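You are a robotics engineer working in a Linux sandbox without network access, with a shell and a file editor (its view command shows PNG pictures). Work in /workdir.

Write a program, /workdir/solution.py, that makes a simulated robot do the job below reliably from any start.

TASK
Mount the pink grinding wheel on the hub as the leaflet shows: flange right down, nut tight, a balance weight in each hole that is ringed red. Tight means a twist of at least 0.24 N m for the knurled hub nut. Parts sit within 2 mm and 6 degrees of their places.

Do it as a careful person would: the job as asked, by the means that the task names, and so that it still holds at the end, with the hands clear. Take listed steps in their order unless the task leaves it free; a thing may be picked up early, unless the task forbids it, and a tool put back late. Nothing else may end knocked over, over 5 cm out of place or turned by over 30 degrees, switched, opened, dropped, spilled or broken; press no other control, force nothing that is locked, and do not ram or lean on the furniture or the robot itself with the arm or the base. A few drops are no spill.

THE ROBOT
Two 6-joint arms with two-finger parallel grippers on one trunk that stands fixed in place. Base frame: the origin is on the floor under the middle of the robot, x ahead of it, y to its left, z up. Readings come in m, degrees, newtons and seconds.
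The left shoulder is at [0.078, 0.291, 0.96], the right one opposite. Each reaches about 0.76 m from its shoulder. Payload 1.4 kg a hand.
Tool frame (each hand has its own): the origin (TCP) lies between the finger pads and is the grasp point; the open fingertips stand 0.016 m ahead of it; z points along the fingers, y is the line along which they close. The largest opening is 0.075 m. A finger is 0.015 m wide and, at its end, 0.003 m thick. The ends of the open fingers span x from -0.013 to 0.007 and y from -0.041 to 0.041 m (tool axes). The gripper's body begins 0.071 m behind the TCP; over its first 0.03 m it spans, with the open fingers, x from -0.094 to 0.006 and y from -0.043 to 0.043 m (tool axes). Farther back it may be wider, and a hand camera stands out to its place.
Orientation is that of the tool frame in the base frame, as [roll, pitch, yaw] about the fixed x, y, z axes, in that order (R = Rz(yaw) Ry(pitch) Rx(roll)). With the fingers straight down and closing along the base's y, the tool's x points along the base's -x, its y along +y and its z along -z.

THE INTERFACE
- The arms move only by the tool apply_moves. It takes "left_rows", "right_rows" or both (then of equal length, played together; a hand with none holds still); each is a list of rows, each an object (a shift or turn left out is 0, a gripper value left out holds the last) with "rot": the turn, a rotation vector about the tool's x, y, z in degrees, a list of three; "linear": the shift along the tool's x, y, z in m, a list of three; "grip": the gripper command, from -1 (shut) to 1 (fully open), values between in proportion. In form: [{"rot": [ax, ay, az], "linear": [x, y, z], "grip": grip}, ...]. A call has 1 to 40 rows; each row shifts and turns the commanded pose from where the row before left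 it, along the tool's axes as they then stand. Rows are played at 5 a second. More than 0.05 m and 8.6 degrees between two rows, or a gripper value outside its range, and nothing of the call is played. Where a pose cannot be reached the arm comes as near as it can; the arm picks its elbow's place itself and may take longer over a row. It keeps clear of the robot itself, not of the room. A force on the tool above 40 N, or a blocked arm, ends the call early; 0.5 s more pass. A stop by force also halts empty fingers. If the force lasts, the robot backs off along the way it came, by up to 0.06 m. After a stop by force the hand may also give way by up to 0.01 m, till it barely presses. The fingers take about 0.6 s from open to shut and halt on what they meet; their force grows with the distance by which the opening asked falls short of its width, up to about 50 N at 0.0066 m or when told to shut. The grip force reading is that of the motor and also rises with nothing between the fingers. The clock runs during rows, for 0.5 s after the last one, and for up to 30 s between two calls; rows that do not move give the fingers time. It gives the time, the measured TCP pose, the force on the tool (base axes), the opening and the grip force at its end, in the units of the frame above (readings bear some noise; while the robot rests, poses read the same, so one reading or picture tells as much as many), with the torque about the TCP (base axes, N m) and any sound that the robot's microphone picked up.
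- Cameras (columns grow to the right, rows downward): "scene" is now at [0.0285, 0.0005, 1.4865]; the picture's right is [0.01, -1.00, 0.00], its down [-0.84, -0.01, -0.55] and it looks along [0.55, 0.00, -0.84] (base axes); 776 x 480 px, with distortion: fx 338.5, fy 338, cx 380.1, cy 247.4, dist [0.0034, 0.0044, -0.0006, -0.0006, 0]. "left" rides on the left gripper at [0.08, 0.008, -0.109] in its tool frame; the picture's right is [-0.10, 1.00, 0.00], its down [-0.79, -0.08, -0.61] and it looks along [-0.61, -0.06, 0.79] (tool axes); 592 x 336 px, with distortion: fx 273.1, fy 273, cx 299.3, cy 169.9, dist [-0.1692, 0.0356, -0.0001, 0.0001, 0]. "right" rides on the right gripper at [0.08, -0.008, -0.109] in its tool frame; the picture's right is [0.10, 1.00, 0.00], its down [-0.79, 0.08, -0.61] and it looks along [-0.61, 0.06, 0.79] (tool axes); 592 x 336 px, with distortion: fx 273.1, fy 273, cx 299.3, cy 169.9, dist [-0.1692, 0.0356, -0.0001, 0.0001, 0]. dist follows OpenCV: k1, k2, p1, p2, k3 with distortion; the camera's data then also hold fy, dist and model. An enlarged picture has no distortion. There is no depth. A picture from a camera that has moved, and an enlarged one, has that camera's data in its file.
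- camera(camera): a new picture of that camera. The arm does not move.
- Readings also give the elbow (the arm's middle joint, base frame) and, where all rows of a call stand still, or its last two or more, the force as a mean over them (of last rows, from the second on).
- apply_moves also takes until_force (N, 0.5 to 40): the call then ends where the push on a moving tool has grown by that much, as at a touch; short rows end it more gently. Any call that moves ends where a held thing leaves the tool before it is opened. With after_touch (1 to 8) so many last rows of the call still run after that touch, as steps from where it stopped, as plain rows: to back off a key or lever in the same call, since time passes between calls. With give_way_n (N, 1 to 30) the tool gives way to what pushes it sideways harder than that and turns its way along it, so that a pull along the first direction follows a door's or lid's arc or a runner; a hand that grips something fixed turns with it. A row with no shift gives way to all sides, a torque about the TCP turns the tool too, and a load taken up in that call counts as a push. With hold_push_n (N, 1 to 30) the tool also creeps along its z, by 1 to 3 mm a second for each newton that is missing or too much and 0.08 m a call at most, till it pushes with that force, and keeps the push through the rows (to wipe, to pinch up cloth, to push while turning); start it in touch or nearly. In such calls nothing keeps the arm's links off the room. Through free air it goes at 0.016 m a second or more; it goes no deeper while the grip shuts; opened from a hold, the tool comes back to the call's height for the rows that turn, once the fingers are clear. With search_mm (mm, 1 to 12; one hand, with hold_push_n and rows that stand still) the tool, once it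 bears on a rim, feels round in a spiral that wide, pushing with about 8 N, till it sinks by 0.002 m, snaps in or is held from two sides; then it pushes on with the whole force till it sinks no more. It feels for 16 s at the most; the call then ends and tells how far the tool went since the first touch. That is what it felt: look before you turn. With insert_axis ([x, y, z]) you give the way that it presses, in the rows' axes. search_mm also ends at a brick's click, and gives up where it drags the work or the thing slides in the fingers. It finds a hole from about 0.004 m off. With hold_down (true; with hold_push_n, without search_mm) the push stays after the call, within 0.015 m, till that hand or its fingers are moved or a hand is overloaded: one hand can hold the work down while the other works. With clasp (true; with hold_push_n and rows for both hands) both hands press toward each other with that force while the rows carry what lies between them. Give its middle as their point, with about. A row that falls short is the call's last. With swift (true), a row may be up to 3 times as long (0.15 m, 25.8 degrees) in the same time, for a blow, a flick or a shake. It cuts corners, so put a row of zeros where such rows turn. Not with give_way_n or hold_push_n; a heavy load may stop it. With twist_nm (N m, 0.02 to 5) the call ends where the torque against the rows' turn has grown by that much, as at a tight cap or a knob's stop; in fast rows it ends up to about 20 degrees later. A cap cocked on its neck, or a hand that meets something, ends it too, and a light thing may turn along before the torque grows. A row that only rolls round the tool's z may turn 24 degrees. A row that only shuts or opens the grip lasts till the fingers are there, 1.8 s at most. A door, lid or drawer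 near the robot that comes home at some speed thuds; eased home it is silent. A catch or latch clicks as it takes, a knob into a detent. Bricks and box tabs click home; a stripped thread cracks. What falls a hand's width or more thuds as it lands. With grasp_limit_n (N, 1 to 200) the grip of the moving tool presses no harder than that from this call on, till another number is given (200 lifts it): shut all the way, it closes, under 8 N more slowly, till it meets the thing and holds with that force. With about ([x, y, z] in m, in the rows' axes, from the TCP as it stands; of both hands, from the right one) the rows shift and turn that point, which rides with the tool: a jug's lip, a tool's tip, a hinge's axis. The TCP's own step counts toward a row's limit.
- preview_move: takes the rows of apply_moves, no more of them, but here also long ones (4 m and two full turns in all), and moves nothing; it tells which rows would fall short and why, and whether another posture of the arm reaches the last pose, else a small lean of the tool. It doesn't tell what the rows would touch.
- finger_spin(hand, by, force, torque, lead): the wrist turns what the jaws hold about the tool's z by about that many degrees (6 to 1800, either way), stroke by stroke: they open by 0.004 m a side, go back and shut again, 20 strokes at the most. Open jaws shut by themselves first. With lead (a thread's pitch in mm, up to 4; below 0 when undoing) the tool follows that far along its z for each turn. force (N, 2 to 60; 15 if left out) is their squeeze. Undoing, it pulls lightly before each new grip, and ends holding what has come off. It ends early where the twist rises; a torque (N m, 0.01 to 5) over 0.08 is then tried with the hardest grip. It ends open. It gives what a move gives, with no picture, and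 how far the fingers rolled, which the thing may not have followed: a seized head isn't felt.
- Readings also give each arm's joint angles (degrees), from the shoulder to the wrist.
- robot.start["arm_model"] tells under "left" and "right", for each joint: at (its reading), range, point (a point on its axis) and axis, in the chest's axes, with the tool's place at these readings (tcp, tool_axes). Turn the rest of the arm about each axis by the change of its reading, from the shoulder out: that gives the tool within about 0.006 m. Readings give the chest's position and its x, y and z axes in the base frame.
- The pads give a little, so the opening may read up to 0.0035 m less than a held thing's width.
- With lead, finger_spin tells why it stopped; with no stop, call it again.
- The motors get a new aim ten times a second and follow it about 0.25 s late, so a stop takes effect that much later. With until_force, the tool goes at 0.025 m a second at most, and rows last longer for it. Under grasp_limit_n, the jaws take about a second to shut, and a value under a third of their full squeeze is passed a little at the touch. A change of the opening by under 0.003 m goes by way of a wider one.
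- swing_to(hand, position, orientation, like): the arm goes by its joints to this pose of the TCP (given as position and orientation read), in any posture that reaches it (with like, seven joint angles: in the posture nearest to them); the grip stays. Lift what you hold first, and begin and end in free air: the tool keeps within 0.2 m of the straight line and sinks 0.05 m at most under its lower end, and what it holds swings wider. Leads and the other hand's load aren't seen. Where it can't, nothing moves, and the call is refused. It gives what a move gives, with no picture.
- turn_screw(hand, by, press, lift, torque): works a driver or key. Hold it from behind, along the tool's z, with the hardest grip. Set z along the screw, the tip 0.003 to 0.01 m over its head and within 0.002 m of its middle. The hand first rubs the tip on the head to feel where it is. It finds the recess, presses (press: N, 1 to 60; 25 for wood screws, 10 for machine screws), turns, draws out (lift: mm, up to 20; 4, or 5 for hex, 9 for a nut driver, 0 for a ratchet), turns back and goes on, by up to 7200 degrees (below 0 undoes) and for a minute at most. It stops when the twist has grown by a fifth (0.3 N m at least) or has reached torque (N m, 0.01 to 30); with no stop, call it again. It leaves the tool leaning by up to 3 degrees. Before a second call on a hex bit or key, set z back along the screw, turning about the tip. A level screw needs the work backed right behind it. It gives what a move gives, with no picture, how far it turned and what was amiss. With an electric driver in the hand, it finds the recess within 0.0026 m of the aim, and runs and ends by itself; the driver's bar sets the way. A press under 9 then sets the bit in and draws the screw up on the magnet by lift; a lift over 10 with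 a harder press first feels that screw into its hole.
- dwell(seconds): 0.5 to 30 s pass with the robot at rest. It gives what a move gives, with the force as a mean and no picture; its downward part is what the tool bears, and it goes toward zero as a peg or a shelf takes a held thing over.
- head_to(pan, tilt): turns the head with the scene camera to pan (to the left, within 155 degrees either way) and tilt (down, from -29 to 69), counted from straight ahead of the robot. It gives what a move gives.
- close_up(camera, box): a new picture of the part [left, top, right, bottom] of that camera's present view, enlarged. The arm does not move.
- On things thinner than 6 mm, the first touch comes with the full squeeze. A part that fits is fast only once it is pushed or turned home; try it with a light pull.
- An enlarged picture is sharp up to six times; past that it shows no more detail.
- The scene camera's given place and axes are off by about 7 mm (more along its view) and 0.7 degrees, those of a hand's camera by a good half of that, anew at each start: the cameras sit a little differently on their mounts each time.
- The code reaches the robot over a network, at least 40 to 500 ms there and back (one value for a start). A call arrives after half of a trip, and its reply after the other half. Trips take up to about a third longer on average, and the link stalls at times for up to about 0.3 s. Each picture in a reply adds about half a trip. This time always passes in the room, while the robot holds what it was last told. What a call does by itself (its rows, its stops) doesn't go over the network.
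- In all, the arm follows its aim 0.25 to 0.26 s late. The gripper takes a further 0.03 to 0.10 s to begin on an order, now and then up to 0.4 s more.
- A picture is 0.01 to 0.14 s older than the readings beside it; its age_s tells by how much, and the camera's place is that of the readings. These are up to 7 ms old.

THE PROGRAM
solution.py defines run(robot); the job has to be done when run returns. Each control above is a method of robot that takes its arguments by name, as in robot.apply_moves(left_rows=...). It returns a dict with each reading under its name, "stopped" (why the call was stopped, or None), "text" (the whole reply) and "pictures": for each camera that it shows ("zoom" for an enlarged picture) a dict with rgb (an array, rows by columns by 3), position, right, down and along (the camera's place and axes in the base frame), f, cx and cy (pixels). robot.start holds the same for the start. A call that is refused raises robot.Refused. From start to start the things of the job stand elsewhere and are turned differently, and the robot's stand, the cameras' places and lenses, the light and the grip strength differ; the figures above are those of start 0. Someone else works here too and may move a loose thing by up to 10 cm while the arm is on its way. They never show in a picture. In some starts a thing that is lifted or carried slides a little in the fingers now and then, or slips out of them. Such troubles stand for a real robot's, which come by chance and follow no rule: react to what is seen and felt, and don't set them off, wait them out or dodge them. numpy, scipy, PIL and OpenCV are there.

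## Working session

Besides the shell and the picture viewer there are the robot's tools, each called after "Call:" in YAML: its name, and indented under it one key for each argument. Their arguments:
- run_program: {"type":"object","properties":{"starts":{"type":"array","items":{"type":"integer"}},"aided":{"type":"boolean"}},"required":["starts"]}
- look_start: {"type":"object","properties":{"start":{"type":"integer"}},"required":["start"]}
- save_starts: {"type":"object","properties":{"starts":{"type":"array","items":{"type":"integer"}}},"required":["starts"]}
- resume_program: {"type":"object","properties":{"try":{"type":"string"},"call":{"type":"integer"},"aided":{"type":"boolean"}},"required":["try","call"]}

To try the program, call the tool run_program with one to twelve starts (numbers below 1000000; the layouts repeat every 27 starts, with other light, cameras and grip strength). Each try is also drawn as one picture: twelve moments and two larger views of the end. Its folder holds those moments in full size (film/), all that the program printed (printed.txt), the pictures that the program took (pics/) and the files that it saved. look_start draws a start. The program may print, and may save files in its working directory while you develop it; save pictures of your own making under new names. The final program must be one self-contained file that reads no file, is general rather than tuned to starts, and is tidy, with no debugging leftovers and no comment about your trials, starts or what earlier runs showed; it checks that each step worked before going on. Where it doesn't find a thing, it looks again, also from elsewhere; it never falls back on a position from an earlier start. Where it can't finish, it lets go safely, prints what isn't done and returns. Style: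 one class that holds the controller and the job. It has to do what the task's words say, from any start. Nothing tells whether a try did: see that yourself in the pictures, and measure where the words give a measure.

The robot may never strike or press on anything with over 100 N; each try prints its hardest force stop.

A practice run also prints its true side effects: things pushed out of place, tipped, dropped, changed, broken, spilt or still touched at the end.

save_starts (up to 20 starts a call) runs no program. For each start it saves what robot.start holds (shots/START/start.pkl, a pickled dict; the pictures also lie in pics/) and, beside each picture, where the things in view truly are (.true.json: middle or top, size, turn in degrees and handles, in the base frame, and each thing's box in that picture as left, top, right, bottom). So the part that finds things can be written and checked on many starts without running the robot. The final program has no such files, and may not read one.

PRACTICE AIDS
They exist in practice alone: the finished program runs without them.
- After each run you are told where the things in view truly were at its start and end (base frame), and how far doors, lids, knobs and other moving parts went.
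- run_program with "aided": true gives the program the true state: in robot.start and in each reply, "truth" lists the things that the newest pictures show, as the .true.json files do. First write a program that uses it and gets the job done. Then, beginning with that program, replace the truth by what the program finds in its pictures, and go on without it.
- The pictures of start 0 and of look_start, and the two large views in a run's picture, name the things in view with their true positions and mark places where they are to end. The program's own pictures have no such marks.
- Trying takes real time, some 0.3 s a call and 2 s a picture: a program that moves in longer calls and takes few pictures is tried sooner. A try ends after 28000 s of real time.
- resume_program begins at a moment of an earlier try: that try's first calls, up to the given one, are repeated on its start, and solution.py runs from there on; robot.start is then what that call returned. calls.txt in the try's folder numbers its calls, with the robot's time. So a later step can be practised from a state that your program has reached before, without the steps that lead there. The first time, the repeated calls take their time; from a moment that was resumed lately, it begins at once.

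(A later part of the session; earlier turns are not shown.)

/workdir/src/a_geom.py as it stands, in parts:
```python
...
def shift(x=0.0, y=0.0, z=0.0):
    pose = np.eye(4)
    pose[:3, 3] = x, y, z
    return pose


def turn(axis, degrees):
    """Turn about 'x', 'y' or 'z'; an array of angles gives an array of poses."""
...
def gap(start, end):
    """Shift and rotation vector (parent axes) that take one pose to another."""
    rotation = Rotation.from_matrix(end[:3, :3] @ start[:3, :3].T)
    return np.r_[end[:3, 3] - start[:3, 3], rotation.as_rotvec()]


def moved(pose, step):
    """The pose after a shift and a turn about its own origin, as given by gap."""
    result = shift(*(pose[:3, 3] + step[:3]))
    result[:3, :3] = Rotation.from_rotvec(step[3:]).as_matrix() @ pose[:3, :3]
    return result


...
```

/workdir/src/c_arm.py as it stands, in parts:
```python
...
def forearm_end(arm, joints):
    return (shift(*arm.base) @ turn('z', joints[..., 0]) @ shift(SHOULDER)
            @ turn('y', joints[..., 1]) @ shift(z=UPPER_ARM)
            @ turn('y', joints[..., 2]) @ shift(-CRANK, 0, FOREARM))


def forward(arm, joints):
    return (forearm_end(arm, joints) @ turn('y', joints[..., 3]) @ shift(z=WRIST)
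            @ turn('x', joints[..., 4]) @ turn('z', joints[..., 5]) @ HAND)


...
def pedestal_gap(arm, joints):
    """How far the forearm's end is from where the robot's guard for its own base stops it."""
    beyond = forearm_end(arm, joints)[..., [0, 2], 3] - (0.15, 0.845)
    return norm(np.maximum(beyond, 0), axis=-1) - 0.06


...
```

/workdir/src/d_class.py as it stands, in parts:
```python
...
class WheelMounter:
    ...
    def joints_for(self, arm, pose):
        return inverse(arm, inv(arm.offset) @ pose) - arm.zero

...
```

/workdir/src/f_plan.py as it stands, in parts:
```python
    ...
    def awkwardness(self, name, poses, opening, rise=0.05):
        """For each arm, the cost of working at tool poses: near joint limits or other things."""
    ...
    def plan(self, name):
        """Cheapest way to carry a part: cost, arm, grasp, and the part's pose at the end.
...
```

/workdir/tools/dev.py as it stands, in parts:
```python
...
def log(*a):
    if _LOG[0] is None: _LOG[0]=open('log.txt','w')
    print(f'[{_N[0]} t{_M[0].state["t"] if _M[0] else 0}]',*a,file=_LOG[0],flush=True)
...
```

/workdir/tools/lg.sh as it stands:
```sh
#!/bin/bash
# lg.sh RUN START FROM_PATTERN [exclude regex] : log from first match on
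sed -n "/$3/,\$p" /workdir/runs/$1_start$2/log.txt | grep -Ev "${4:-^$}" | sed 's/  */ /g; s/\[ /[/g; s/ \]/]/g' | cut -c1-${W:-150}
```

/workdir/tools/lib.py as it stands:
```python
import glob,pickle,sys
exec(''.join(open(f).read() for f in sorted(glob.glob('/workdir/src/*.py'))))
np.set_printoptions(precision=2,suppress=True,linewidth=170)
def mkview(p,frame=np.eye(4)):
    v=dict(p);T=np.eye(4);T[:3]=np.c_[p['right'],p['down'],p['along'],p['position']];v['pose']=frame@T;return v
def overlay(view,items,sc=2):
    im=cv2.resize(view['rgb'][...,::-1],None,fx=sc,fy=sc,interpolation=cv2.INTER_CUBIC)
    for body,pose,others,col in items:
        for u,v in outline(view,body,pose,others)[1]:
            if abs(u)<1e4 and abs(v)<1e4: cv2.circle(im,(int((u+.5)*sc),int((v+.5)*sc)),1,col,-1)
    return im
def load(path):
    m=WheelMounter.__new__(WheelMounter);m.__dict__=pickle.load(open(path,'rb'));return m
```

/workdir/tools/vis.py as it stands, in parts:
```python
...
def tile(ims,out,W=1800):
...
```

```bash
cd /workdir && W=230 tools/lg.sh 050 58 PLAN 'tap|fit' | sed -n 1,75p | cut -c1-230 | grep -v "grip\|SURVEY"
```

```text
[31 t47.1] PLAN wheel 4.0 right lean 90 [39. 62. 49. 42. -54. -68.] [65. 70. 91. -74. 69. -81.] [507.76 50.47 803.06]
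[31 t47.1] PICK ['right', 'wheel', 0.02]
[33 t55.3] follow r 1 [38. 34. 85. 38. -54. -71.] err [0.17 0.69 0.32 0.95 0.3 -0.39] bias [-0.2 -0. -0.6 -0.1 0.2 0.2] lag [0.7 1.1 0.9 1.6 1.6 1.1]
[36 t60.3] follow r 3 [36. 56. 54. 46. -55. -73.] err [-0.39 0.39 -1.05 0.62 -0.22 -0.5] bias [-0.1 -0.2 -0.1 -0.3 0.2 0.3] lag [0.5 0.9 0.4 1.2 1.5 0.9]
[40 t67.9] settle 4 calls, left [-0.9 0.1 -3.3 0.1 0. -0.2]
[41 t70.2] follow r 1 [39. 58. 57. 37. -53. -66.] err [-0.33 0.61 0.37 -0.92 0.74 0.47] bias [0. -0.3 -0.3 0. -0.1 0.1] lag [0.7 0.6 0.2 0.8 1.1 0.6]
[42 t72.1] follow r 1 [39. 58. 56. 37. -55. -66.] err [0.15 -0.03 -0.64 0.19 0.29 0.23] bias [0. -0.3 -0.3 0. -0.2 0.1] lag [0.7 0.6 0.2 0.8 1.2 0.6]
[42 t72.1] settle 1 calls, left [-0.8 -1. 0.4 -0.9 -0.9 0.2]
[44 t76.6] follow r 2 [39. 56. 50. 45. -55. -66.] err [-0.22 1.49 -1.19 -0.67 -0.04 -0.24] bias [0. -1. 0.3 0.4 -0.2 0.1] lag [0.7 1.2 0.2 1.1 1.2 0.6]
[44 t76.6] PLACE ['right']
[45 t84.8] follow r 3 [65. 50. 101. -62. 68. -80.] err [-0.14 -1. 1.18 1.77 -1.28 0.94] bias [0.1 -0.5 -0.4 -0.5 0.5 -0.4] lag [0.7 1.6 0.6 1.7 1.6 1.]
[46 t87.1] follow r 1 [65. 55. 99. -67. 68. -81.] err [-0.19 -0.84 0.15 0.72 -0.56 0.16] bias [0.1 -0. -0.5 -0.9 0.7 -0.5] lag [0.7 1.8 0.6 1.8 1.8 1.]
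[53 t87.1] SIGHT from seat [23.5 17.9 68.7] axis [4.6 0.5] yaw 121.3
[54 t91.4] follow r 1 [67. 55. 103. -73. 72. -81.] err [-0.08 0.36 -0.67 -0.9 -0.18 -0.28] bias [0.2 -0. -0.1 -0.4 0.9 -0.5] lag [0.7 1.8 0.9 1.6 1.8 1.]
[57 t91.4] SIGHT from seat [3.3 3.3 60.6] axis [3.5 -0.4] yaw 119.6
[61 t94.3] SIGHT from seat [-2. 6.8 58.8] axis [3.7 -0.2] yaw 120.1
[65 t97.3] SIGHT from seat [1.1 -0.1 59.3] axis [3.6 -0.2] yaw 118.8
[65 t97.3] settle 15 calls, left [-0.8 0.9 -0.5 -0. -0.6 1.2]
[66 t101.0] dip 0.012 got [0.09 1.96 0.27 0.73 0.01 0.32] lead [0.4 1.38 0.05 -0.86 -1.12 -0.16]
[69 t101.0] SIGHT from seat [-0.7 -2.8 42.1] axis [4.6 2.2] yaw 119.0
[73 t102.9] SIGHT from seat [-0.9 -2.7 42.2] axis [4.6 2.2] yaw 119.1
[74 t106.1] follow r 1 [67. 63. 100. -76. 73. -82.] err [0.12 0.06 0.07 0.23 0.02 -0.59] bias [0.2 -0.1 -0.2 -0.5 0.9 -0.5] lag [0.7 1.8 0.9 1.7 1.8 1.]
[77 t106.1] SIGHT from seat [0.9 0.1 17.2] axis [4.3 1.3] yaw 119.2
[78 t108.7] follow r 1 [67. 63. 100. -77. 73. -82.] err [-0.07 0.07 -0.04 0.25 -0.02 -0.34] bias [0.2 -0.1 -0.2 -0.6 0.9 -0.5] lag [0.7 1.8 0.9 1.7 1.8 1.]
[81 t108.7] SIGHT from seat [0.9 0.5 19.] axis [4. 0.6] yaw 119.2
[81 t108.7] settle 11 calls, left [-0.4 0.5 -0. 0.8 -1. 0.8]
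[82 t108.7] TEXT apply_moves ["right hand out of reach, approached as far as the arm can: row 6 (row 6: the arm would meet the robot's body; short by 0.003 m and 0.0 degrees)"]
[82 t111.4] STOPPED at [67.1 62.9 100.2 -76.5 72.8 -81.3] F [-0.6, -2.5, -1.3] rows 10 [[64.4, 99.3, -80.3], [64.8, 99.3, -80.3], [64.8, 99.3, -80.3]]
[83 t112.3] RESYNC at [67.2 63. 100.2 -77.1 72.8 -81.9] cmd [67.3 61.4 99.4 -79.5 73.4 -82.8] F [-0.3, -1.3, -3.9]
[83 t112.3] dip 0.012 got [0.06 0.02 0.03 -0.04 -0.02 0.01] lead [-0.1 -0.08 0.08 0.65 0.13 0.62]
[86 t112.3] SIGHT from seat [1. 0.7 18.9] axis [4. 0.6] yaw 119.2
[87 t112.3] TEXT apply_moves ["right hand out of reach, approached as far as the arm can: row 6 (row 6: the arm would meet the robot's body; short by 0.003 m and 0.0 degrees)"]
[87 t115.3] STOPPED at [67.1 62.9 100.3 -76.4 72.7 -81.3] F [-0.3, -1.0, -2.1] rows 13 [[65.6, 99.4, -79.5], [66.0, 99.4, -79.5], [66.0, 99.4, -79.5]]
[88 t116.2] RESYNC at [67.2 63. 100. -77. 72.8 -81.9] cmd [67.3 61.4 99.4 -79.5 73.3 -82.8] F [0.1, -2.0, -3.6]
[88 t116.2] dip 0.021 got [0.02 0.03 -0.12 0.09 0.01 -0.] lead [-0.11 -0.14 0.23 0.58 -0.02 0.65]
[91 t116.2] SIGHT from seat [1. 0.7 18.8] axis [3.9 0.6] yaw 119.2
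[92 t116.2] TEXT apply_moves ["right hand out of reach, approached as far as the arm can: row 5 (row 5: the arm would meet the robot's body; short by 0.003 m and 0.0 degrees)"]
[92 t118.9] STOPPED at [67.2 62.9 100.2 -76.8 72.8 -81.6] F [-0.9, -2.2, -2.5] rows 16 [[66.8, 99.4, -79.5], [67.2, 99.4, -79.5], [67.2, 99.4, -79.5]]
[93 t119.8] RESYNC at [67.2 63. 100.1 -77.1 72.7 -81.9] cmd [67.4 61.5 99.3 -79.8 73.3 -83.1] F [-0.2, -1.4, -3.6]
[93 t119.8] dip 0.03 got [-0. -0. 0.05 -0.04 -0.04 0.01] lead [0.02 -0.05 0.09 0.28 0.07 0.31]
[96 t119.8] SIGHT from seat [1. 0.8 18.7] axis [3.9 0.6] yaw 119.1
[97 t119.8] TEXT apply_moves ["right hand out of reach, approached as far as the arm can: row 1 (row 1: the arm would meet the robot's body; short by 0.013 m and 3.0 degrees)"]
[97 t121.7] STOPPED at [67.2 62.9 100.1 -76.7 72.7 -81.8] F [0.4, -0.2, -3.5] rows 30 [[61.7, 96.6, -68.1], [61.1, 97.0, -67.6], [60.5, 97.2, -67.1]]
[98 t122.8] RESYNC at [67.2 63. 100.1 -77.1 72.7 -81.9] cmd [67.4 61.5 99.3 -79.8 73.3 -83.3] F [-0.4, -0.5, -3.5]
[98 t122.8] work_in (2.5,) got [-0.01 -0.01 0.03 -0.01 -0.03 0.01] lead [-0.03 -0.04 0.02 0.35 0.06 0.17]
[101 t122.8] SIGHT from seat [1. 0.9 18.6] axis [3.9 0.6] yaw 119.1
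[102 t125.9] follow r 1 [67. 60. 100. -71. 75. -79.] err [-0.15 0.87 0.13 -1.17 0.52 -1.21] bias [0.2 -0.5 -0.2 -0.1 0.6 0.2] lag [0.7 2.2 0.9 2.2 1.7 1.5]
[105 t125.9] SIGHT from seat [-0.5 -4.5 27.7] axis [4.7 1.6] yaw 117.3
[106 t129.0] follow r 1 [67. 61. 101. -75. 72. -80.] err [0.03 -0.55 0.07 0.25 -0.56 -0.45] bias [0.2 -0.2 -0.2 -0.2 0.9 0.2] lag [0.7 2.4 0.9 2.3 1.4 1.5]
[109 t129.0] SIGHT from seat [1.9 4.8 22.9] axis [4.4 0.] yaw 120.0
[110 t129.0] TEXT apply_moves ["right hand out of reach, approached as far as the arm can: row 2 (row 2: the arm would meet the robot's body; short by 0.003 m and 0.0 degrees)"]
[110 t131.0] STOPPED at [67.2 61.6 100.6 -75.1 72. -80.1] F [-0.5, -2.2, 0.3] rows 7 [[64.7, 99.6, -86.0], [64.7, 99.6, -86.0], [62.3, 99.6, -83.7]]
[111 t131.9] RESYNC at [67.2 61.6 100.4 -75.2 72. -80.5] cmd [67.4 60. 99.6 -77.7 72.6 -81.] F [0.4, -1.8, -3.9]
[112 t131.9] TEXT apply_moves ["right hand out of reach, approached as far as the arm can: row 4 (row 4: the arm would meet the robot's body; short by 0.004 m and 1.0 degrees)"]
[112 t133.3] STOPPED at [67.2 61.7 100.5 -75. 72. -80.1] F [-0.1, 0.4, -1.7] rows 12 [[64.7, 100.4, -86.0], [64.7, 100.4, -86.0], [62.3, 99.6, -83.7]]
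[113 t134.2] RESYNC at [67.2 61.6 100.5 -75.2 71.9 -80.4] cmd [67.4 60. 99.5 -77.6 72.6 -81.] F [0.2, -0.2, -4.3]
[113 t134.2] PROBLEM the right arm was out of reach
[113 t134.2] RELEASE ['right']
[117 t141.3] follow r 1 [71. 56. 99. -45. 80. -58.] err [0.02 -0.57 -0.74 3.2 0.08 1.82] bias [-0. 0.2 0.3 -1.3 -0. -0.7] lag [0.7 2.1 0.5 0.6 1.4 0.6]
[118 t148.9] follow r 2 [-49. -6. 86. 77. 1. -1.] err [0.68 -1.22 0.8 -2.59 0.55 -0.86] bias [-0.3 0.6 0.1 -0.5 -0.3 -0.5] lag [1.1 1.5 0.9 2. 1.7 1.]
[122 t150.1] INSPECT wheel q 0.83 aside 1.5 height 11.9 tilt 15.7 yaw -0.4
[128 t160.2] follow l 1 [-30. 45. 54. 59. 3. 5.] err [-0.76 -0.03 -0.47 -0.15 0.2 0.25] bias [0.2 0. 0.1 0. -0.1 -0.2] lag [0.2 1.3 0.9 1.4 1.2 1.]
[130 t162.6] follow l 1 [-29. 45. 59. 55. 3. 5.] err [-0.22 -0.04 0.6 -0.54 -0. -0.07] bias [0.3 0. -0.2 0.2 -0.1 -0.2] lag [0.3 1.3 0.6 1.1 1.2 1.]
[130 t162.6] settle 1 calls, left [2.3 1.4 0.6 0.2 0.1 0.5]
[132 t165.3] follow l 1 [-29. 45. 68. 45. 3. 5.] err [-0.03 0.31 -1.08 0.69 0.04 0.07] bias [0.3 0. 0.1 -0. -0.1 -0.2] lag [0.3 1.3 1.1 1.4 1.2 1.]
[135 t167.9] settle 5 calls, left [-0. -0.8 0.1 0.3 0.2 0.2]
[136 t175.0] work_in (5,) got [0.03 1.89 -0.46 1.78 0.24 -0.32] lead [-0.18 0.32 0.63 0.33 -0.64 0.06]
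[137 t177.9] follow l 2 [-29. 46. 56. 58. 3. 5.] err [0.2 1.19 -0.02 0.58 0.17 -0.06] bias [0.3 -0.4 0.1 -0.2 -0.2 -0.2] lag [0.3 2. 1.1 1.2 1.3 1.]
```

```bash
cd /workdir && for s in 54 56 57 58 59 60 61 62 63 64 65; do echo -n "$s "; grep -m1 "PLAN wheel" runs/050_start$s/log.txt | sed 's/  */ /g' | cut -d' ' -f4-22 | tr '\n' ' '; grep -m1 "SIGHT" runs/050_start$s/log.txt | sed 's/  */ /g' | cut -d' ' -f6-14; done; W=200 tools/lg.sh 050 63 PLACE 'tap|fit' | sed -n 1,42p | grep -v "grip\|SURVEY" | cut -c1-150
```

```text
54 wheel 4.5 left lean 90 [-15. 32. 88. 54. 1. 51.] [-56. 64. 112. -82. -72. 84.] [514.06 65.26 [ 5.3 1. 77.7] axis [2.9 1. ] yaw
56 wheel 1.7 right lean 90 [ 45. 55. 65. 16. -23. -22.] [ 53. 68. 97. -70. 54. 94.] [-2.1 10.1 82.4] axis [2.9 0.8] yaw -130.0
57 wheel 10.4 left lean 90 [ 13. 31. 90. 56. -1. -54.] [-55. 58. 129. -80. -81. 70.] [446.31 [ 2.5 -5.3 84. ] axis [2.2 2.1] yaw
58 wheel 4.0 right lean 90 [ 39. 62. 49. 42. -54. -68.] [ 65. 70. 91. -74. 69. -81.] [23.5 17.9 68.7] axis [4.6 0.5] yaw 121.3
59 wheel 3.5 left lean 90 [-2. 54. 59. 49. 39. 61.] [-55. 65. 110. -77. -69. 80.] [485.92 53.29 [ 7. 0.6 78.8] axis [ 3.7 -1.4] yaw
60 wheel 2.9 left lean 90 [ 13. 53. 68. 63. 34. -89.] [-54. 64. 110. -73. -67. 84.] [499.06 [ 0.2 4.9 85.7] axis [ 3.4 -0.1] yaw
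61 wheel 2.8 left lean 90 [-8. 36. 80. 56. 6. 53.] [-56. 63. 111. -78. -69. 78.] [486.7 44.88 [ 9.6 -7.5 78.8] axis [ 3.3 -0. ]
62 wheel 1.9 right lean 90 [ 40. 58. 60. 19. -22. -18.] [ 57. 67. 103. -73. 64. -82.] [ 6.2 -5.3 83.1] axis [2.9 2. ] yaw
63 wheel 2.5 right lean 90 [ 44. 68. 48. 12. -18. -12.] [ 60. 71. 91. -60. 65. -84.] [ 3.8 -5.4 82. ] axis [3. 1.3] yaw
64 wheel 2.6 left lean 90 [-19. 44. 69. 45. 10. 27.] [-62. 70. 94. -70. -68. 83.] [517.17 -38.92 [ 9.1 -1.4 79.9] axis [ 3. -1.4] yaw
65 wheel 6.4 left lean 90 [13. 44. 71. 57. 19. 65.] [-52. 59. 130. -83. -78. 74.] [452.83 153.68 [ 3.2 -1.3 81.5] axis [2.7 1.6] yaw -133.0
[64 t134.6] PLACE ['right']
[65 t141.4] follow r 3 [60. 53. 98. -50. 65. -84.] err [-0.26 0.55 -0.29 -1.32 0.79 0.18] bias [-0. -0.5 0.3 0.6 -0.3 -0.1] lag [0.5 2. 1.9 1.4 0.9 0.
[66 t143.8] follow r 1 [60. 57. 97. -52. 65. -84.] err [-0.03 -0.52 0.41 0.15 0.04 -0.18] bias [-0. -0.3 0.3 0.5 -0.3 0.] lag [0.5 2.2 2. 1.5 1. 0.9]
[72 t143.8] SIGHT from seat [3.8 -5.4 82.] axis [3. 1.3] yaw 111.5
[73 t150.3] follow r 1 [61. 60. 95. -53. 65. -82.] err [0.03 -0.11 -0.23 0.01 -0.12 -0.01] bias [-0.1 -0.2 0.4 0.5 -0.3 0.] lag [0.5 2.2 1.9 1.5 1. 0.
[76 t150.3] SIGHT from seat [0.7 1.2 60.4] axis [3.1 -0.5] yaw 44.5
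[76 t150.3] settle 7 calls, left [-0.4 -0.6 -1.6 -0.3 -0.2 -0.7]
[77 t155.4] dip 0.012 got [0.07 1.48 0.13 -0.18 -0.01 -0.2] lead [-0.08 2.05 -0.03 0.15 -0.04 0.2]
[80 t155.4] SIGHT from seat [-0.6 -1.6 47.4] axis [3.9 0.8] yaw 86.3
[84 t159.1] SIGHT from seat [-0.8 -1.8 46.9] axis [3.9 0.9] yaw 89.1
[85 t163.4] follow r 1 [61. 67. 93. -57. 65. -82.] err [-0.01 -0.15 0.36 -0.11 0.09 0.1] bias [-0.1 -0.2 0.2 0.5 -0.3 0.] lag [0.5 2.2 2. 1.4 1. 0.9]
[88 t163.4] SIGHT from seat [-0.6 -2.2 18.9] axis [3.6 0.3] yaw 74.1
[92 t167.2] SIGHT from seat [-0.2 0.2 18.6] axis [3.6 0.3] yaw 73.2
[96 t171.5] SIGHT from seat [-0. 0.4 18.9] axis [3.5 0.1] yaw 66.8
[100 t175.3] SIGHT from seat [-0.2 0.2 18.2] axis [3.6 -0.8] yaw 38.0
[100 t175.3] settle 19 calls, left [0.6 0.6 0.8 -0.6 -0.6 -1.3]
[101 t180.8] dip 0.012 got [-0.05 0.65 0.09 -0.78 -0.07 -0.55] lead [0. 2.93 -0.12 0.83 0.05 -0.28]
[104 t180.8] SIGHT from seat [-0.6 -0.9 14.5] axis [3.6 -0.5] yaw 47.6
[105 t189.6] work_in (2.5,) got [-0.13 1.2 0.02 -1.16 -1.32 0.33] lead [0.13 -0.27 0.46 3.14 0.58 0.28]
[108 t189.6] SIGHT from seat [0.5 0.1 4.7] axis [3.8 -0.5] yaw 45.2
[109 t193.1] RELEASE ['right']
[113 t200.3] follow r 1 [65. 66. 100. -60. 67. -79.] err [0.17 -0.14 1.42 0.52 -0.16 0.4] bias [-0.1 0.1 -0.6 -0.2 0.1 -0.2] lag [0.4 2.2 1.3 1.7 1.1 
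[114 t208.4] follow r 2 [-50. -6. 84. 80. 0. -1.] err [-0.45 -0.84 -0.65 -0.31 0.07 -0.91] bias [0.1 0.3 -0.3 -0.1 0. 0.1] lag [0.2 1.7 1. 1.8 1.1 1.2
[118 t209.8] INSPECT wheel q 0.84 aside 0.1 height 5.5 tilt 4.5 yaw 0.1
[122 t209.8] PLAN wheel 3.1 right lean 90 [60. 70. 88. -54. 67. -81.] [16. 66. 103. -69. -54. 84.] [494.42 32.98 814.32]
[122 t209.8] PICK ['right', 'wheel', 0.03]
[124 t225.4] follow r 1 [64. 46. 97. -36. 70. -79.] err [0.29 0.25 0.48 -0.47 -0.41 0.24] bias [0. 0.2 -0.5 0.1 0.2 0.] lag [0.2 1.6 0.8 1.6 1.3 1.3]
[127 t231.8] follow r 4 [64. 68. 93. -53. 71. -79.] err [-0.2 0.28 0.29 -0.01 0.25 -0.07] bias [0. 0.1 -0.6 0.1 0.1 0.] lag [0.2 1.5 0.9 1.6 1.2 1.3]
[128 t234.2] settle 1 calls, left [-0.3 1. 2.7 0.1 -0.1 -0.3]
[129 t236.7] follow r 1 [60. 70. 88. -53. 67. -81.] err [0.07 -0.42 0.39 0.5 -0.09 -0.21] bias [-0. 0.2 -0.7 -0.1 0.2 0.1] lag [0.2 1.6 1.1 1.3 1.2 1.
[130 t239.0] settle 1 calls, left [0.3 -0.5 -0.4 -0.6 -0.2 -0.3]
[132 t243.7] follow r 2 [60. 65. 93. -46. 62. -75.] err [-0.38 5.05 0.34 1.16 -4.3 4.69] bias [-0. -1.3 -0.9 -0.6 0.2 0.1] lag [0.2 3. 0.9 1.1 1.2 1.2
[133 t243.7] TEXT apply_moves ['stopped in row 9 (right hand): the arm was blocked; the commanded pose is now the measured one']
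[133 t246.4] STOPPED at [59.7 65. 93.3 -45.7 62. -74.9] F [0.8, 0.4, -1.7] rows 10 [[54.1, 90.2, -51.2], [54.1, 90.2, -51.2], [54.1, 90.2, -51.2]]
[134 t247.6] RESYNC at [59.8 64.8 93.1 -45. 62.1 -73.9] cmd [59.7 62.1 91.5 -49.3 64.1 -75.9] F [-1.2, -1.0, -7.4]
[135 t247.6] TEXT apply_moves ['stopped in row 20 (right hand): the arm was blocked; the commanded pose is now the measured one']
[135 t252.4] STOPPED at [59.7 64.7 93.3 -45.5 62. -74.4] F [1.5, 1.0, -0.8] rows 20 [[54.1, 90.2, -51.2], [54.1, 90.2, -51.2], [57.1, 91.1, -50.1]]
```

```bash
cd /workdir && grep -A8 "^\[46 " runs/050_start58/log.txt | cut -c1-150; ls runs/050_start58/cp*; cat > /tmp/c.py <<'EOF'
import sys;sys.path.insert(0,'/workdir/tools')
from lib import *
m=load('/workdir/runs/050_start58/cp0031_wheel.pkl')
c,arm,grasp,end=m.plan('wheel')
print(arm.zero,arm.stand[:3,3])
for off in ((0,0,0),(0.0235,0.018,-0.012)):
  arm.offset=shift(*off)@arm.stand
  seat=m.seat('wheel');e=shift(*(seat-end)[:3,3]+(0,0,.009))@end
  for a in range(-20,21,5):
    E=shift(*e[:3,3])@turn('z',a)@shift(*-e[:3,3])@e
    q=m.joints_for(arm,E@grasp)
    print(a,q.round(),'%.0f'%(1000*pedestal_gap(arm,q)),m.awkwardness('wheel',(E@grasp)[None],.044)[1])
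EOF
python3 /tmp/c.py
```

```text
[46 t87.1]     follow r 1 [ 65.  55.  99. -67.  68. -81.] err [-0.19 -0.84  0.15  0.72 -0.56  0.16] bias [ 0.1 -0.  -0.5 -0.9  0.7 -0.5] lag [0.7 1.8 
[47 t87.1]   fit hub q 0.40 d [-10.9 -15.6  12.7   1.2  -3.2  -0.2] at [497.   34.5 740. ] tilt 3.4
[48 t87.1]   fit hub q 0.79 d [-17.2 -17.2  14.9   0.6  -1.2  -0.8] at [490.8  32.9 742.2] tilt 1.3
[50 t87.1]   fit wheel q 0.85 d [ 1.8 -2.3 -0.5 -0.2  0.3  0. ] at [531.3  68.4 865.9] tilt 4.6
[51 t87.1]   fit hub q 0.77 d [-0.  -0.1 -0.  -0.  -0.  -0.3] at [507.9  50.  727.2] tilt 0.3
[53 t87.1]   fit wheel q 0.85 d [-0.1 -0.1  0.   0.  -0.  -0. ] at [531.3  68.4 866. ] tilt 4.6
[53 t87.1]   SIGHT from seat [23.5 17.9 68.7] axis [4.6 0.5] yaw 121.3
[54 t91.4]     follow r 1 [ 67.  55. 103. -73.  72. -81.] err [-0.08  0.36 -0.67 -0.9  -0.18 -0.28] bias [ 0.2 -0.  -0.1 -0.4  0.9 -0.5] lag [0.7 1.8 
[55 t91.4]   fit hub q 0.76 d [-0.6 -0.9  1.6 -0.  -0.2 -0.2] at [507.3  49.2 728.8] tilt 0.4
runs/050_start58/cp0013_wheel.pkl
runs/050_start58/cp0126_wheel.pkl
runs/050_start58/cp0146_wheel.pkl
runs/050_start58/cp0250_flange.pkl
runs/050_start58/cp0382_nut.pkl
runs/050_start58/cp0429_nut.pkl
runs/050_start58/cp0603_first.pkl
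runs/050_start58/cp0704_second.pklTraceback (most recent call last):
  File "/tmp/c.py", line 3, in <module>
    m=load('/workdir/runs/050_start58/cp0031_wheel.pkl')
  File "/workdir/tools/lib.py", line 13, in load
    m=WheelMounter.__new__(WheelMounter);m.__dict__=pickle.load(open(path,'rb'));return m
                                                                ~~~~^^^^^^^^^^^
FileNotFoundError: [Errno 2] No such file or directory: '/workdir/runs/050_start58/cp0031_wheel.pkl'
```

```bash
cd /workdir && grep reconcile runs/050_start58/log.txt | cut -c1-200; sed -i "s#m=load('/workdir/runs/050_start58/cp0031_wheel.pkl')#m=load('/workdir/runs/050_start58/cp0013_wheel.pkl');m.arms=load('/workdir/runs/050_start58/cp0126_wheel.pkl').arms#" /tmp/c.py && python3 /tmp/c.py
```

```text
[18 t20.2]   reconcile [-0.59  0.99  0.56  0.33 -0.75  2.01] [ 8.27  3.47 -4.07] res [array([ 0.1,  0.1, -0.1,  0.1,  0. , -0.2])]
[21 t24.6]   reconcile [-0.48  1.29  0.24  0.1  -0.52  2.62] [ 6.79  5.66 -3.99] res [array([-0.4, -0.2, -0.1,  0.1,  0.1,  0.4]), array([ 0.6,  0.3, -0. ,  0. , -0. , -0.5])]
[27 t36.3]   reconcile [-0.47  3.    3.06  4.09 -1.74 -1.96] [ 24.55 -13.1   13.5 ] res [array([ 0.4, -0.2,  0.2, -0. ,  0.7,  0.4])]
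[30 t40.6]   reconcile [-0.63  3.32  2.93  4.24 -2.   -2.35] [ 26.86 -11.49  14.45] res [array([-0.6, -1.4,  1.3, -0.1,  0.3,  0.1]), array([ 1.1,  1.2, -1. , -0.1,  0.3,  0.2])]
[-0.63  3.32  2.93  4.24 -2.   -2.35] [ 0.03 -0.01  0.01]
-20 [ 66.  78.  53.  -2.  88. -38.] 69 [1.45e+12]
-15 [ 66.  74.  70. -43.  84. -66.] 43 [19106.15]
-10 [ 66.  73.  78. -58.  79. -75.] 32 [19099.99]
-5 [ 66.  71.  85. -67.  74. -79.] 25 [229.19]
0 [ 65.  69.  92. -74.  69. -81.] 19 [2.76]
5 [ 65.  68.  97. -80.  63. -83.] 15 [3.41]
10 [ 64.  67. 103. -85.  57. -84.] 13 [11.1]
15 [ 62.  66. 107. -89.  51. -85.] 12 [48.52]
20 [ 61.  65. 112. -94.  45. -85.] 13 [200.79]
-20 [ 67.  73.  56.  22.  89. -15.] 71 [1.45e+12]
-15 [ 67.  68.  81. -42.  86. -61.] 28 [19109.5]
-10 [ 67.  67.  89. -61.  81. -73.] 13 [19101.7]
-5 [ 67.  66.  95. -71.  76. -78.] 4 [238.49]
0 [ 67.  65. 101. -78.  71. -80.] -2 [25.56]
5 [ 66.  64. 106. -84.  65. -82.] -6 [45.05]
10 [ 65.  63. 111. -89.  59. -83.] -9 [63.37]
15 [ 64.  62. 116. -94.  53. -84.] -10 [154.54]
20 [ 63.  62. 120. -98.  46. -85.] -9 [708.49]
```

```bash
cd /workdir && grep -n "def gap" -A8 src/a_geom.py; grep -n "def moved" -A8 src/a_geom.py; cat > tools/calib_data.py <<'EOF'
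import sys;sys.path.insert(0,'/workdir/tools')
from lib import *
import json,re
HUB={**{k:(.502,.05) for k in(0,4,5,6,7,9,12,16,18,20,25)},**{k:(.452,.15) for k in(3,11,13,15,19,23)},**{k:(.552,.1) for k in(2,24,26)},1:(.552,.15),8:(.502,0),14:(.502,0),10:(.502,-.05),17:(.502,.15),22:(.502,.15),21:(.502,.1)}
out=[]
for d in sorted(sum([glob.glob(f'/workdir/runs/{r}_start*') for r in sys.argv[1:]],[])):
    s=int(d.split('start')[-1]);cps=sorted(glob.glob(d+'/cp*.pkl'))
    if len(cps)<2: continue
    m=load(cps[1]);hub=m.poses['hub'];plays=[json.loads(l) for l in open(d+'/plays.jsonl')]
    tests=[];want=None
    for l in open(d+'/log.txt'):
        if 'PLACE' in l: want=0 if 'left' in l else 1
        r=re.match(r'\[(\d+) t.*fit (hub|x) q ([\d.]+) d \[(.*?)\]',l)
        if r and want is not None and float(r[3])>.45:
            arm=m.arms[want];p=[p for p in plays if p['n']<int(r[1]) and p['arm']==arm.name][-1]
            q=np.array(p['after']);dd=np.array(r[4].split(),float);seen=moved(hub,np.r_[dd[:3]/1000,np.radians(dd[3:])])
            tests.append((want,p['held'],q,inv(arm.stand@forward(arm,q+arm.zero))@seen));want=None
    out.append(dict(s=s,hub=hub,err=hub[:3,3]-(*HUB[s%27],.74),arms=[SimpleNamespace(base=a.base,sightings=a.sightings,zero=a.zero,stand=a.stand) for a in m.arms],tests=tests))
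pickle.dump(out,open('/workdir/data/calib.pkl','wb'))
for o in out:
    print(o['s'],'scene err',(o['err']*1000).round(),end=' ')
    for a in o['arms']:
        for q,rel,k in a.sightings[:2]:
            g=gap(forward(a,q),shift(*-o['err'])@k@inv(rel));print('|',(g[:3]*1000).round().astype(int),'%.0f°'%np.degrees(norm(g[3:])),end=' ')
    for w,h,q,rel in o['tests'][:1]:
        g=gap(forward(o['arms'][w],q),shift(*-o['err'])@o['hub']@inv(rel));print('|| wheel',w,(g[:3]*1000).round().astype(int),'%.0f°'%np.degrees(norm(g[3:])),end=' ')
    print()
EOF
python3 tools/calib_data.py 050
```

```text
43:def gap(start, end):
44-    """Shift and rotation vector (parent axes) that take one pose to another."""
45-    rotation = Rotation.from_matrix(end[:3, :3] @ start[:3, :3].T)
46-    return np.r_[end[:3, 3] - start[:3, 3], rotation.as_rotvec()]
47-
48-
49-def moved(pose, step):
50-    """The pose after a shift and a turn about its own origin, as given by gap."""
51-    result = shift(*(pose[:3, 3] + step[:3]))
49:def moved(pose, step):
50-    """The pose after a shift and a turn about its own origin, as given by gap."""
51-    result = shift(*(pose[:3, 3] + step[:3]))
52-    result[:3, :3] = Rotation.from_rotvec(step[3:]).as_matrix() @ pose[:3, :3]
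53-    return result
54-
55-
56-def tilt(pose):
57-    return np.degrees(np.arccos(np.clip(pose[2, 2], -1, 1)))
54 scene err [12. 16. -7.] | [-4  6 -6] 3° | [-4  5 -1] 3° | [ -2 -11  -4] 2° | [ -1 -11  -7] 2° || wheel 0 [14  5 -7] 4° 
55 scene err [  3.  -5. -11.] | [-6 -4  9] 4° | [0 1 4] 5° | [-4 -4  0] 4° | [-4 -2  1] 2° 
56 scene err [  8.   1. -10.] | [-3  1  0] 3° | [-3  3  0] 2° | [-4 -4  4] 2° | [-6  0  2] 2° || wheel 1 [-7  3  3] 1° 
57 scene err [-6.  9.  8.] | [ 0  9 -5] 3° | [-2  5 -1] 3° | [-2 -3  1] 2° | [-2 -2 -1] 2° || wheel 0 [11  5 -2] 3° 
58 scene err [  6.   0. -13.] | [-2  6 -1] 4° | [ 1  6 -2] 4° | [ -4 -30 -12] 11° | [  2 -34 -20] 12° || wheel 1 [ 40  -6 -33] 14° 
59 scene err [-16.   3.   1.] | [-3  4 -1] 5° | [-2  3 -3] 4° | [-4 -2  2] 2° | [-8  0  0] 2° || wheel 0 [-3  1  1] 6° 
60 scene err [-3. -7.  1.] | [-7 -5  4] 4° | [-6  2  9] 3° | [2 4 3] 5° | [-1  4  1] 5° || wheel 0 [-11   6   7] 5° 
61 scene err [-16.  -5.  -6.] | [ 1 10 -3] 6° | [ 1  6 -8] 5° | [0 1 3] 2° | [-5  2  4] 1° || wheel 0 [ 8  2 -7] 7° 
62 scene err [19. -9. -1.] | [-4 11 -8] 4° | [-3  8 -4] 3° | [-6 -2  5] 6° | [-9  6  2] 4° || wheel 1 [-12   1   7] 4° 
63 scene err [ -8. -18.  -1.] | [-2  6  2] 2° | [0 7 1] 2° | [-6  7 15] 4° | [-5 15  5] 4° || wheel 1 [-17  -1  11] 3° 
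64 scene err [16. 11.  1.] | [-4  8 -3] 3° | [-3  8 -2] 2° | [-10  -5   2] 4° | [-9 -2 -2] 5° || wheel 0 [13  1 -5] 6° 
65 scene err [  1.   4. -16.] | [-4  1  2] 1° | [-2  2  3] 1° | [-3 -3  3] 2° | [-8  4  4] 2° || wheel 0 [-3  1  1] 1° 
```

```bash
cd /workdir && cat > /tmp/c.py <<'EOF'
import sys;sys.path.insert(0,'/workdir/tools')
from lib import *
D=pickle.load(open('/workdir/data/calib.pkl','rb'))
scale = 1 / np.r_[[0.002] * 3, np.radians([0.6] * 3)]
def run(sz,ss,st=1e-6,loss='linear'):
    E=[];W=[]
    for o in D:
        fits=[]
        for a in o['arms']:
            T=lambda x,q,a=a:shift(*x[6:9])@forward(a,q+x[:6])@shift(*x[9:])
            f=lambda x:np.concatenate([x[:6]/sz,x[6:9]/ss,x[9:]/st]+[gap(T(x,q)@r,k)*scale for q,r,k in a.sightings])
            x=least_squares(f,np.zeros(12),x_scale=np.r_[[1]*6,[.01]*3,[st]*3]).x;fits.append((T,x))
        for w,h,q,rel in o['tests']:
            T,x=fits[w];e=norm((T(x,q)@rel-o['hub'])@(0,0,.08,1))*1000
            (W if h=='wheel' else E).append(e)
        if o['s']==58: z=fits[1][1]*np.r_[[1]*6,[1000]*6]
    print(sz,ss,st,'wheel mean %.1f max %.1f | rest mean %.1f max %.1f'%(np.mean(W),max(W),np.mean(E),max(E)),z.round(0))
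run(2,.015)
for sz in([.5,.5,.5,3,3,3],[1,1,1,3,3,3],[.7,.7,1,4,4,4],[1,1,2,4,4,4],[.3,.3,.3,3,3,3]):
    for ss in(.01,):
        for st in(1e-6,.005):run(np.array(sz),ss,st)
EOF
python3 /tmp/c.py
```

```text
2 0.015 1e-06 wheel mean 10.1 max 30.0 | rest mean 2.9 max 6.5 [ -1.   3.   3.   4.  -2.  -2.  27. -11.  14.   0.   0.  -0.]
[0.5 0.5 0.5 3.  3.  3. ] 0.01 1e-06 wheel mean 6.0 max 12.3 | rest mean 3.0 max 7.1 [ -0.   1.   0.   9.  -2.  -2.  33.  -7. -15.   0.   0.   0.]
[0.5 0.5 0.5 3.  3.  3. ] 0.01 0.005 wheel mean 6.8 max 13.5 | rest mean 2.9 max 6.8 [ -0.   1.   0.   9.  -2.  -2.  34.  -7. -13.   2.   0.   3.]
[1 1 1 3 3 3] 0.01 1e-06 wheel mean 7.1 max 18.2 | rest mean 2.9 max 6.2 [-1.  2.  1.  7. -2. -3. 27. -6. -4.  0.  0.  0.]
[1 1 1 3 3 3] 0.01 0.005 wheel mean 7.1 max 17.4 | rest mean 2.7 max 5.9 [-1.  2.  1.  7. -2. -3. 28. -6. -4.  1.  1.  1.]
[0.7 0.7 1.  4.  4.  4. ] 0.01 1e-06 wheel mean 6.5 max 14.8 | rest mean 2.9 max 6.6 [ -1.   1.   1.   8.  -2.  -2.  31.  -6. -10.   0.   0.   0.]
[0.7 0.7 1.  4.  4.  4. ] 0.01 0.005 wheel mean 6.9 max 14.3 | rest mean 2.8 max 6.3 [-1.  1.  1.  8. -2. -3. 32. -5. -9.  2.  1.  2.]
[1 1 2 4 4 4] 0.01 1e-06 wheel mean 7.7 max 20.5 | rest mean 2.9 max 6.1 [-1.  2.  2.  7. -2. -3. 28. -5. -2.  0.  0.  0.]
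[1 1 2 4 4 4] 0.01 0.005 wheel mean 7.7 max 19.7 | rest mean 2.7 max 5.8 [-1.  1.  2.  7. -2. -3. 29. -4. -2.  1.  1.  0.]
[0.3 0.3 0.3 3.  3.  3. ] 0.01 1e-06 wheel mean 5.7 max 11.5 | rest mean 3.1 max 7.5 [ -0.   0.   0.  10.  -2.  -2.  36.  -8. -20.   0.   0.   0.]
[0.3 0.3 0.3 3.  3.  3. ] 0.01 0.005 wheel mean 7.0 max 13.7 | rest mean 3.0 max 7.9 [ -0.   0.   0.  10.  -2.  -2.  37.  -7. -16.   2.   0.   4.]
```

```bash
cd /workdir && cat > tools/learn_test.py <<'EOF'
import sys;sys.path.insert(0,'/workdir/tools')
from lib import *
import json
A=SimpleNamespace(base=np.array([.06,.3,.96]))
def seqs(runs):
    S=[]
    for f in sorted(sum([glob.glob(f'/workdir/runs/{r}_*/plays.jsonl') for r in runs],[])):
        P=[json.loads(l) for l in open(f)]
        if '050_start55' in f: P=[p for p in P if p['n']<60]
        for a in('left','right'):
            s=[]
            for p in P:
                if p['arm']==a and p['who']=='follow' and not p['stopped']:
                    c=np.array(p['cmds']);q=np.array(p['after']);b=np.array(p['before']);w=np.sign((c[-2]-c[-1]).round(1))
                    s.append(dict(n=p['n'],q=q,b=b,w=w,y=c[-2]-q-p['load'],load=np.array(p['load']),held=p['held'],eng=p['eng'],span=np.ptp(np.vstack([c,b]),axis=0),moved=(abs(q-b)>.3)|(np.ptp(c,axis=0)>8),pred=p['bias']+w*p['lag']))
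            S.append((f.split('/')[-2][-2:]+a[0],s))
    return S
def lever(q):
    q=q.copy();q[0]=0
    E=forearm_end(A,q);H=(forward(A,q)@(-.044,0,-.12,1))[0];e=.08+.264*np.sin(np.radians(q[1]));w=E[0,3]
    return np.array([0,(1.3*(H-.08)+1.2*((e+w)/2-.08)+1.5*(e-.08)/2),1.3*(H-e)+1.2*(w-e)/2,1.1*(H-w),0,0])*9.8
if __name__=='__main__':
    S=seqs(sys.argv[1:])
    for j in range(6):
        e=np.array([r['y'][j]-r['pred'][j] for _,s in S for r in s if r['w'][j] and r['moved'][j]])
        print('j',j+1,'now: rms %.2f p95 %.2f'%(e.std(),np.percentile(abs(e),95)),len(e),end=' | ')
        for feats in('bl','blL','blG','blGL','blGLF','blGLFK'):
            res=[];X=[]
            for _,s in S:
                R=[r for r in s if r['w'][j] and r['moved'][j]]
                F=np.array([[dict(b=1,l=r['w'][j],L=r['load'][j],G=lever(r['q'])[j]-(0,7,3,1,0,0)[j],F=(abs(lever(r['q'])[j])-(0,7,3,1,0,0)[j])*r['w'][j],K=abs(r['load'][j])*r['w'][j])[k] for k in feats] for r in R]);y=np.array([r['y'][j] for r in R])
                x=np.linalg.solve(F.T@F+1e-2*np.eye(len(feats)),F.T@y);res+=list(y-F@x);X.append(x)
            print(feats,'%.2f'%np.std(res),end=' ')
        print('\n    mean',np.median(X,0),'sd',np.std(X,0))
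EOF
python3 tools/learn_test.py 050
```

```text
j 1 now: rms 0.32 p95 0.64 658 | bl 0.28 blL 0.28 blG 0.28 blGL 0.28 blGLF 0.28 blGLFK 0.28 
    mean [-0.07  0.42  0.    0.    0.    0.  ] sd [0.15 0.14 0.   0.   0.   0.  ]
j 2 now: rms 0.65 p95 1.29 881 | bl 0.57 blL 0.54 blG 0.50 blGL 0.49 blGLF 0.40 blGLFK 0.39 
    mean [-0.2   1.34 -0.02  0.    0.14  0.01] sd [0.33 0.34 0.1  0.62 0.08 0.33]
j 3 now: rms 0.68 p95 1.35 927 | bl 0.66 blL 0.65 blG 0.65 blGL 0.63 blGLF 0.62 blGLFK 0.61 
    mean [-0.1   0.86 -0.    0.    0.13 -0.06] sd [1.24 0.72 0.61 1.43 0.36 0.82]
j 4 now: rms 0.57 p95 1.15 992 | bl 0.54 blL 0.52 blG 0.52 blGL 0.50 blGLF 0.49 blGLFK 0.48 
    mean [-0.21  1.47 -0.15 -0.09  0.31 -0.01] sd [0.52 0.5  0.94 0.58 0.68 0.32]
j 5 now: rms 0.37 p95 0.72 686 | bl 0.31 blL 0.29 blG 0.31 blGL 0.29 blGLF 0.29 blGLFK 0.29 
    mean [-0.03  1.16  0.   -0.07  0.   -0.08] sd [0.07 0.14 0.   0.6  0.   0.65]
j 6 now: rms 0.36 p95 0.72 714 | bl 0.31 blL 0.30 blG 0.31 blGL 0.30 blGLF 0.30 blGLFK 0.29 
    mean [-0.02  1.02  0.   -0.04  0.   -0.06] sd [0.12 0.14 0.   0.45 0.   0.71]
```

```bash
cd /workdir && cat > /tmp/c.py <<'EOF'
import sys;sys.path.insert(0,'/workdir/tools')
from learn_test import *
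S=seqs(['050'])
def reach(q):
    q=q.copy();q[0]=0;return forward(A,q)[0,3]-.06,forearm_end(A,q)[0,3]-.06
for _,s in S:
    for r in s: r['lev']=lever(r['q']);r['reach']=reach(r['q'])
def sim(qb,ql,R,clip,g,bclip=1.3,qh=None,reset=True,show=''):
    E=[[] for _ in range(6)];H=[[] for _ in range(6)]
    for _,s in S:
        bias=np.zeros(6);lag=np.array([.5,1.2,1,1.2,1.3,1.1]);P=np.tile(np.eye(2)*.1,(6,1,1));held=None
        for r in s:
            if held and not r['held'] and reset: bias=np.zeros(6);P=np.tile(np.eye(2)*.1,(6,1,1))
            held=r['held'];ch=min(.01+.001*r['span'].sum(),.08);P+=np.diag([(qh or qb) if held else qb,ql])*ch
            G=g(r)
            for j in np.flatnonzero(r['w']):
                row=np.array([1,r['w'][j]*G[j]]);e=r['y'][j]-bias[j]-lag[j]*row[1]
                if r['moved'][j]: (H if held in('wheel','flange') else E)[j].append(e)
                else: e=r['w'][j]*max(e*r['w'][j]-.3,0)
                k=P[j]@row/(row@P[j]@row+R);e=np.clip(e,-clip,clip)
                bias[j]=np.clip(bias[j]+k[0]*e,-bclip,bclip);lag[j]=np.clip(lag[j]+k[1]*e,.2,3);P[j]-=np.outer(k,row@P[j])
    rms=lambda E:np.array([np.sqrt(np.mean(np.square(e))) for e in E])
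    print(qb,qh,ql,R,clip,bclip,reset,show,rms(E),rms(H))
one=lambda r:np.ones(6)
sim(.5,1,.03,9,one,qh=2)
for qb,qh,ql in((.1,.1,.1),(.1,1,.1),(.03,.3,.03),(.01,.01,.01)): sim(qb,ql,.2,1,one,qh=qh);sim(qb,ql,.2,1,one,qh=qh,reset=False)
g1=lambda r:np.array([1,.3+.1*abs(r['lev'][1]),1,1,1,1])
g2=lambda r:np.array([1,.2+3*r['reach'][1],1,1,1,1])
g3=lambda r:np.array([1,.3+.1*abs(r['lev'][1]),.5+.15*abs(r['lev'][2]),.8+.2*abs(r['lev'][3]),1,1])
g4=lambda r:np.array([1,1+(r['q'][1]-30)/80,1,1,1,1])
g5=lambda r:np.array([1,2.2*r['reach'][0],1,1,1,1])
for n,g in dict(g1=g1,g2=g2,g3=g3,g4=g4,g5=g5).items():
  for qb,qh,ql in((.1,1,.1),(.03,.3,.03)): sim(qb,ql,.2,1,g,qh=qh,reset=False,show=n)
EOF
python3 /tmp/c.py
```

```text
0.5 2 1 0.03 9 1.3 True  [0.33 0.62 0.67 0.52 0.36 0.35] [0.27 0.8  0.75 0.8  0.48 0.46]
0.1 0.1 0.1 0.2 1 1.3 True  [0.31 0.57 0.65 0.49 0.33 0.32] [0.27 0.84 0.71 0.7  0.51 0.43]
0.1 0.1 0.1 0.2 1 1.3 False  [0.3  0.57 0.65 0.51 0.37 0.31] [0.26 0.85 0.72 0.7  0.54 0.43]
0.1 1 0.1 0.2 1 1.3 True  [0.31 0.56 0.65 0.49 0.32 0.32] [0.25 0.84 0.72 0.7  0.46 0.46]
0.1 1 0.1 0.2 1 1.3 False  [0.3  0.57 0.65 0.5  0.35 0.32] [0.25 0.85 0.71 0.71 0.49 0.46]
0.03 0.3 0.03 0.2 1 1.3 True  [0.31 0.57 0.66 0.49 0.31 0.32] [0.26 0.87 0.71 0.7  0.49 0.44]
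0.03 0.3 0.03 0.2 1 1.3 False  [0.3  0.56 0.66 0.51 0.33 0.32] [0.26 0.88 0.71 0.7  0.53 0.44]
0.01 0.01 0.01 0.2 1 1.3 True  [0.31 0.57 0.67 0.5  0.31 0.32] [0.27 0.88 0.72 0.71 0.52 0.44]
0.01 0.01 0.01 0.2 1 1.3 False  [0.31 0.55 0.68 0.53 0.33 0.32] [0.26 0.92 0.73 0.71 0.58 0.44]
0.1 1 0.1 0.2 1 1.3 False g1 [0.3  0.5  0.65 0.5  0.35 0.32] [0.25 0.67 0.71 0.71 0.49 0.46]
0.03 0.3 0.03 0.2 1 1.3 False g1 [0.3  0.47 0.66 0.51 0.33 0.32] [0.26 0.67 0.71 0.7  0.53 0.44]
0.1 1 0.1 0.2 1 1.3 False g2 [0.3  0.54 0.65 0.5  0.35 0.32] [0.25 0.69 0.71 0.71 0.49 0.46]
0.03 0.3 0.03 0.2 1 1.3 False g2 [0.3  0.5  0.66 0.51 0.33 0.32] [0.26 0.7  0.71 0.7  0.53 0.44]
0.1 1 0.1 0.2 1 1.3 False g3 [0.3  0.5  0.65 0.5  0.35 0.32] [0.25 0.67 0.71 0.7  0.49 0.46]
0.03 0.3 0.03 0.2 1 1.3 False g3 [0.3  0.47 0.66 0.51 0.33 0.32] [0.26 0.67 0.71 0.7  0.53 0.44]
0.1 1 0.1 0.2 1 1.3 False g4 [0.3  0.47 0.65 0.5  0.35 0.32] [0.25 0.66 0.71 0.71 0.49 0.46]
0.03 0.3 0.03 0.2 1 1.3 False g4 [0.3  0.47 0.66 0.51 0.33 0.32] [0.26 0.66 0.71 0.7  0.53 0.44]
0.1 1 0.1 0.2 1 1.3 False g5 [0.3  0.48 0.65 0.5  0.35 0.32] [0.25 0.7  0.71 0.71 0.49 0.46]
0.03 0.3 0.03 0.2 1 1.3 False g5 [0.3  0.48 0.66 0.51 0.33 0.32] [0.26 0.71 0.71 0.7  0.53 0.44]
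```

```bash
cd /workdir && ls runs/050_start55/pics | sed -n 20,60p | tr '\n' ' '; python3 - <<'EOF'
import cv2,glob
f=[x for x in sorted(glob.glob('/workdir/runs/050_start55/pics/*zoom*.png')) if int(x.split('/')[-1][:3])>=62][0];print(f)
im=cv2.imread(f);print(im.shape);cv2.imwrite('/tmp/v.png',cv2.resize(im[120:400,80:420],None,fx=2.5,fy=2.5,interpolation=cv2.INTER_CUBIC))
EOF
```

```text
011_zoom.png 012_zoom.json 012_zoom.png 013_zoom.json 013_zoom.png 017_zoom.json 017_zoom.png 018_zoom.json 018_zoom.png 019_zoom.json 019_zoom.png 021_zoom.json 021_zoom.png 022_zoom.json 022_zoom.png 028_zoom.json 028_zoom.png 029_zoom.json 029_zoom.png 030_zoom.json 030_zoom.png 032_zoom.json 032_zoom.png 033_zoom.json 033_zoom.png 039_zoom.json 039_zoom.png 079_scene.json 079_scene.png 080_zoom.json 080_zoom.png 081_zoom.json 081_zoom.png 082_zoom.json 082_zoom.png 083_zoom.json 083_zoom.png 084_zoom.json 084_zoom.png 085_zoom.json 085_zoom.png /workdir/runs/050_start55/pics/080_zoom.png
(481, 776, 3)
```

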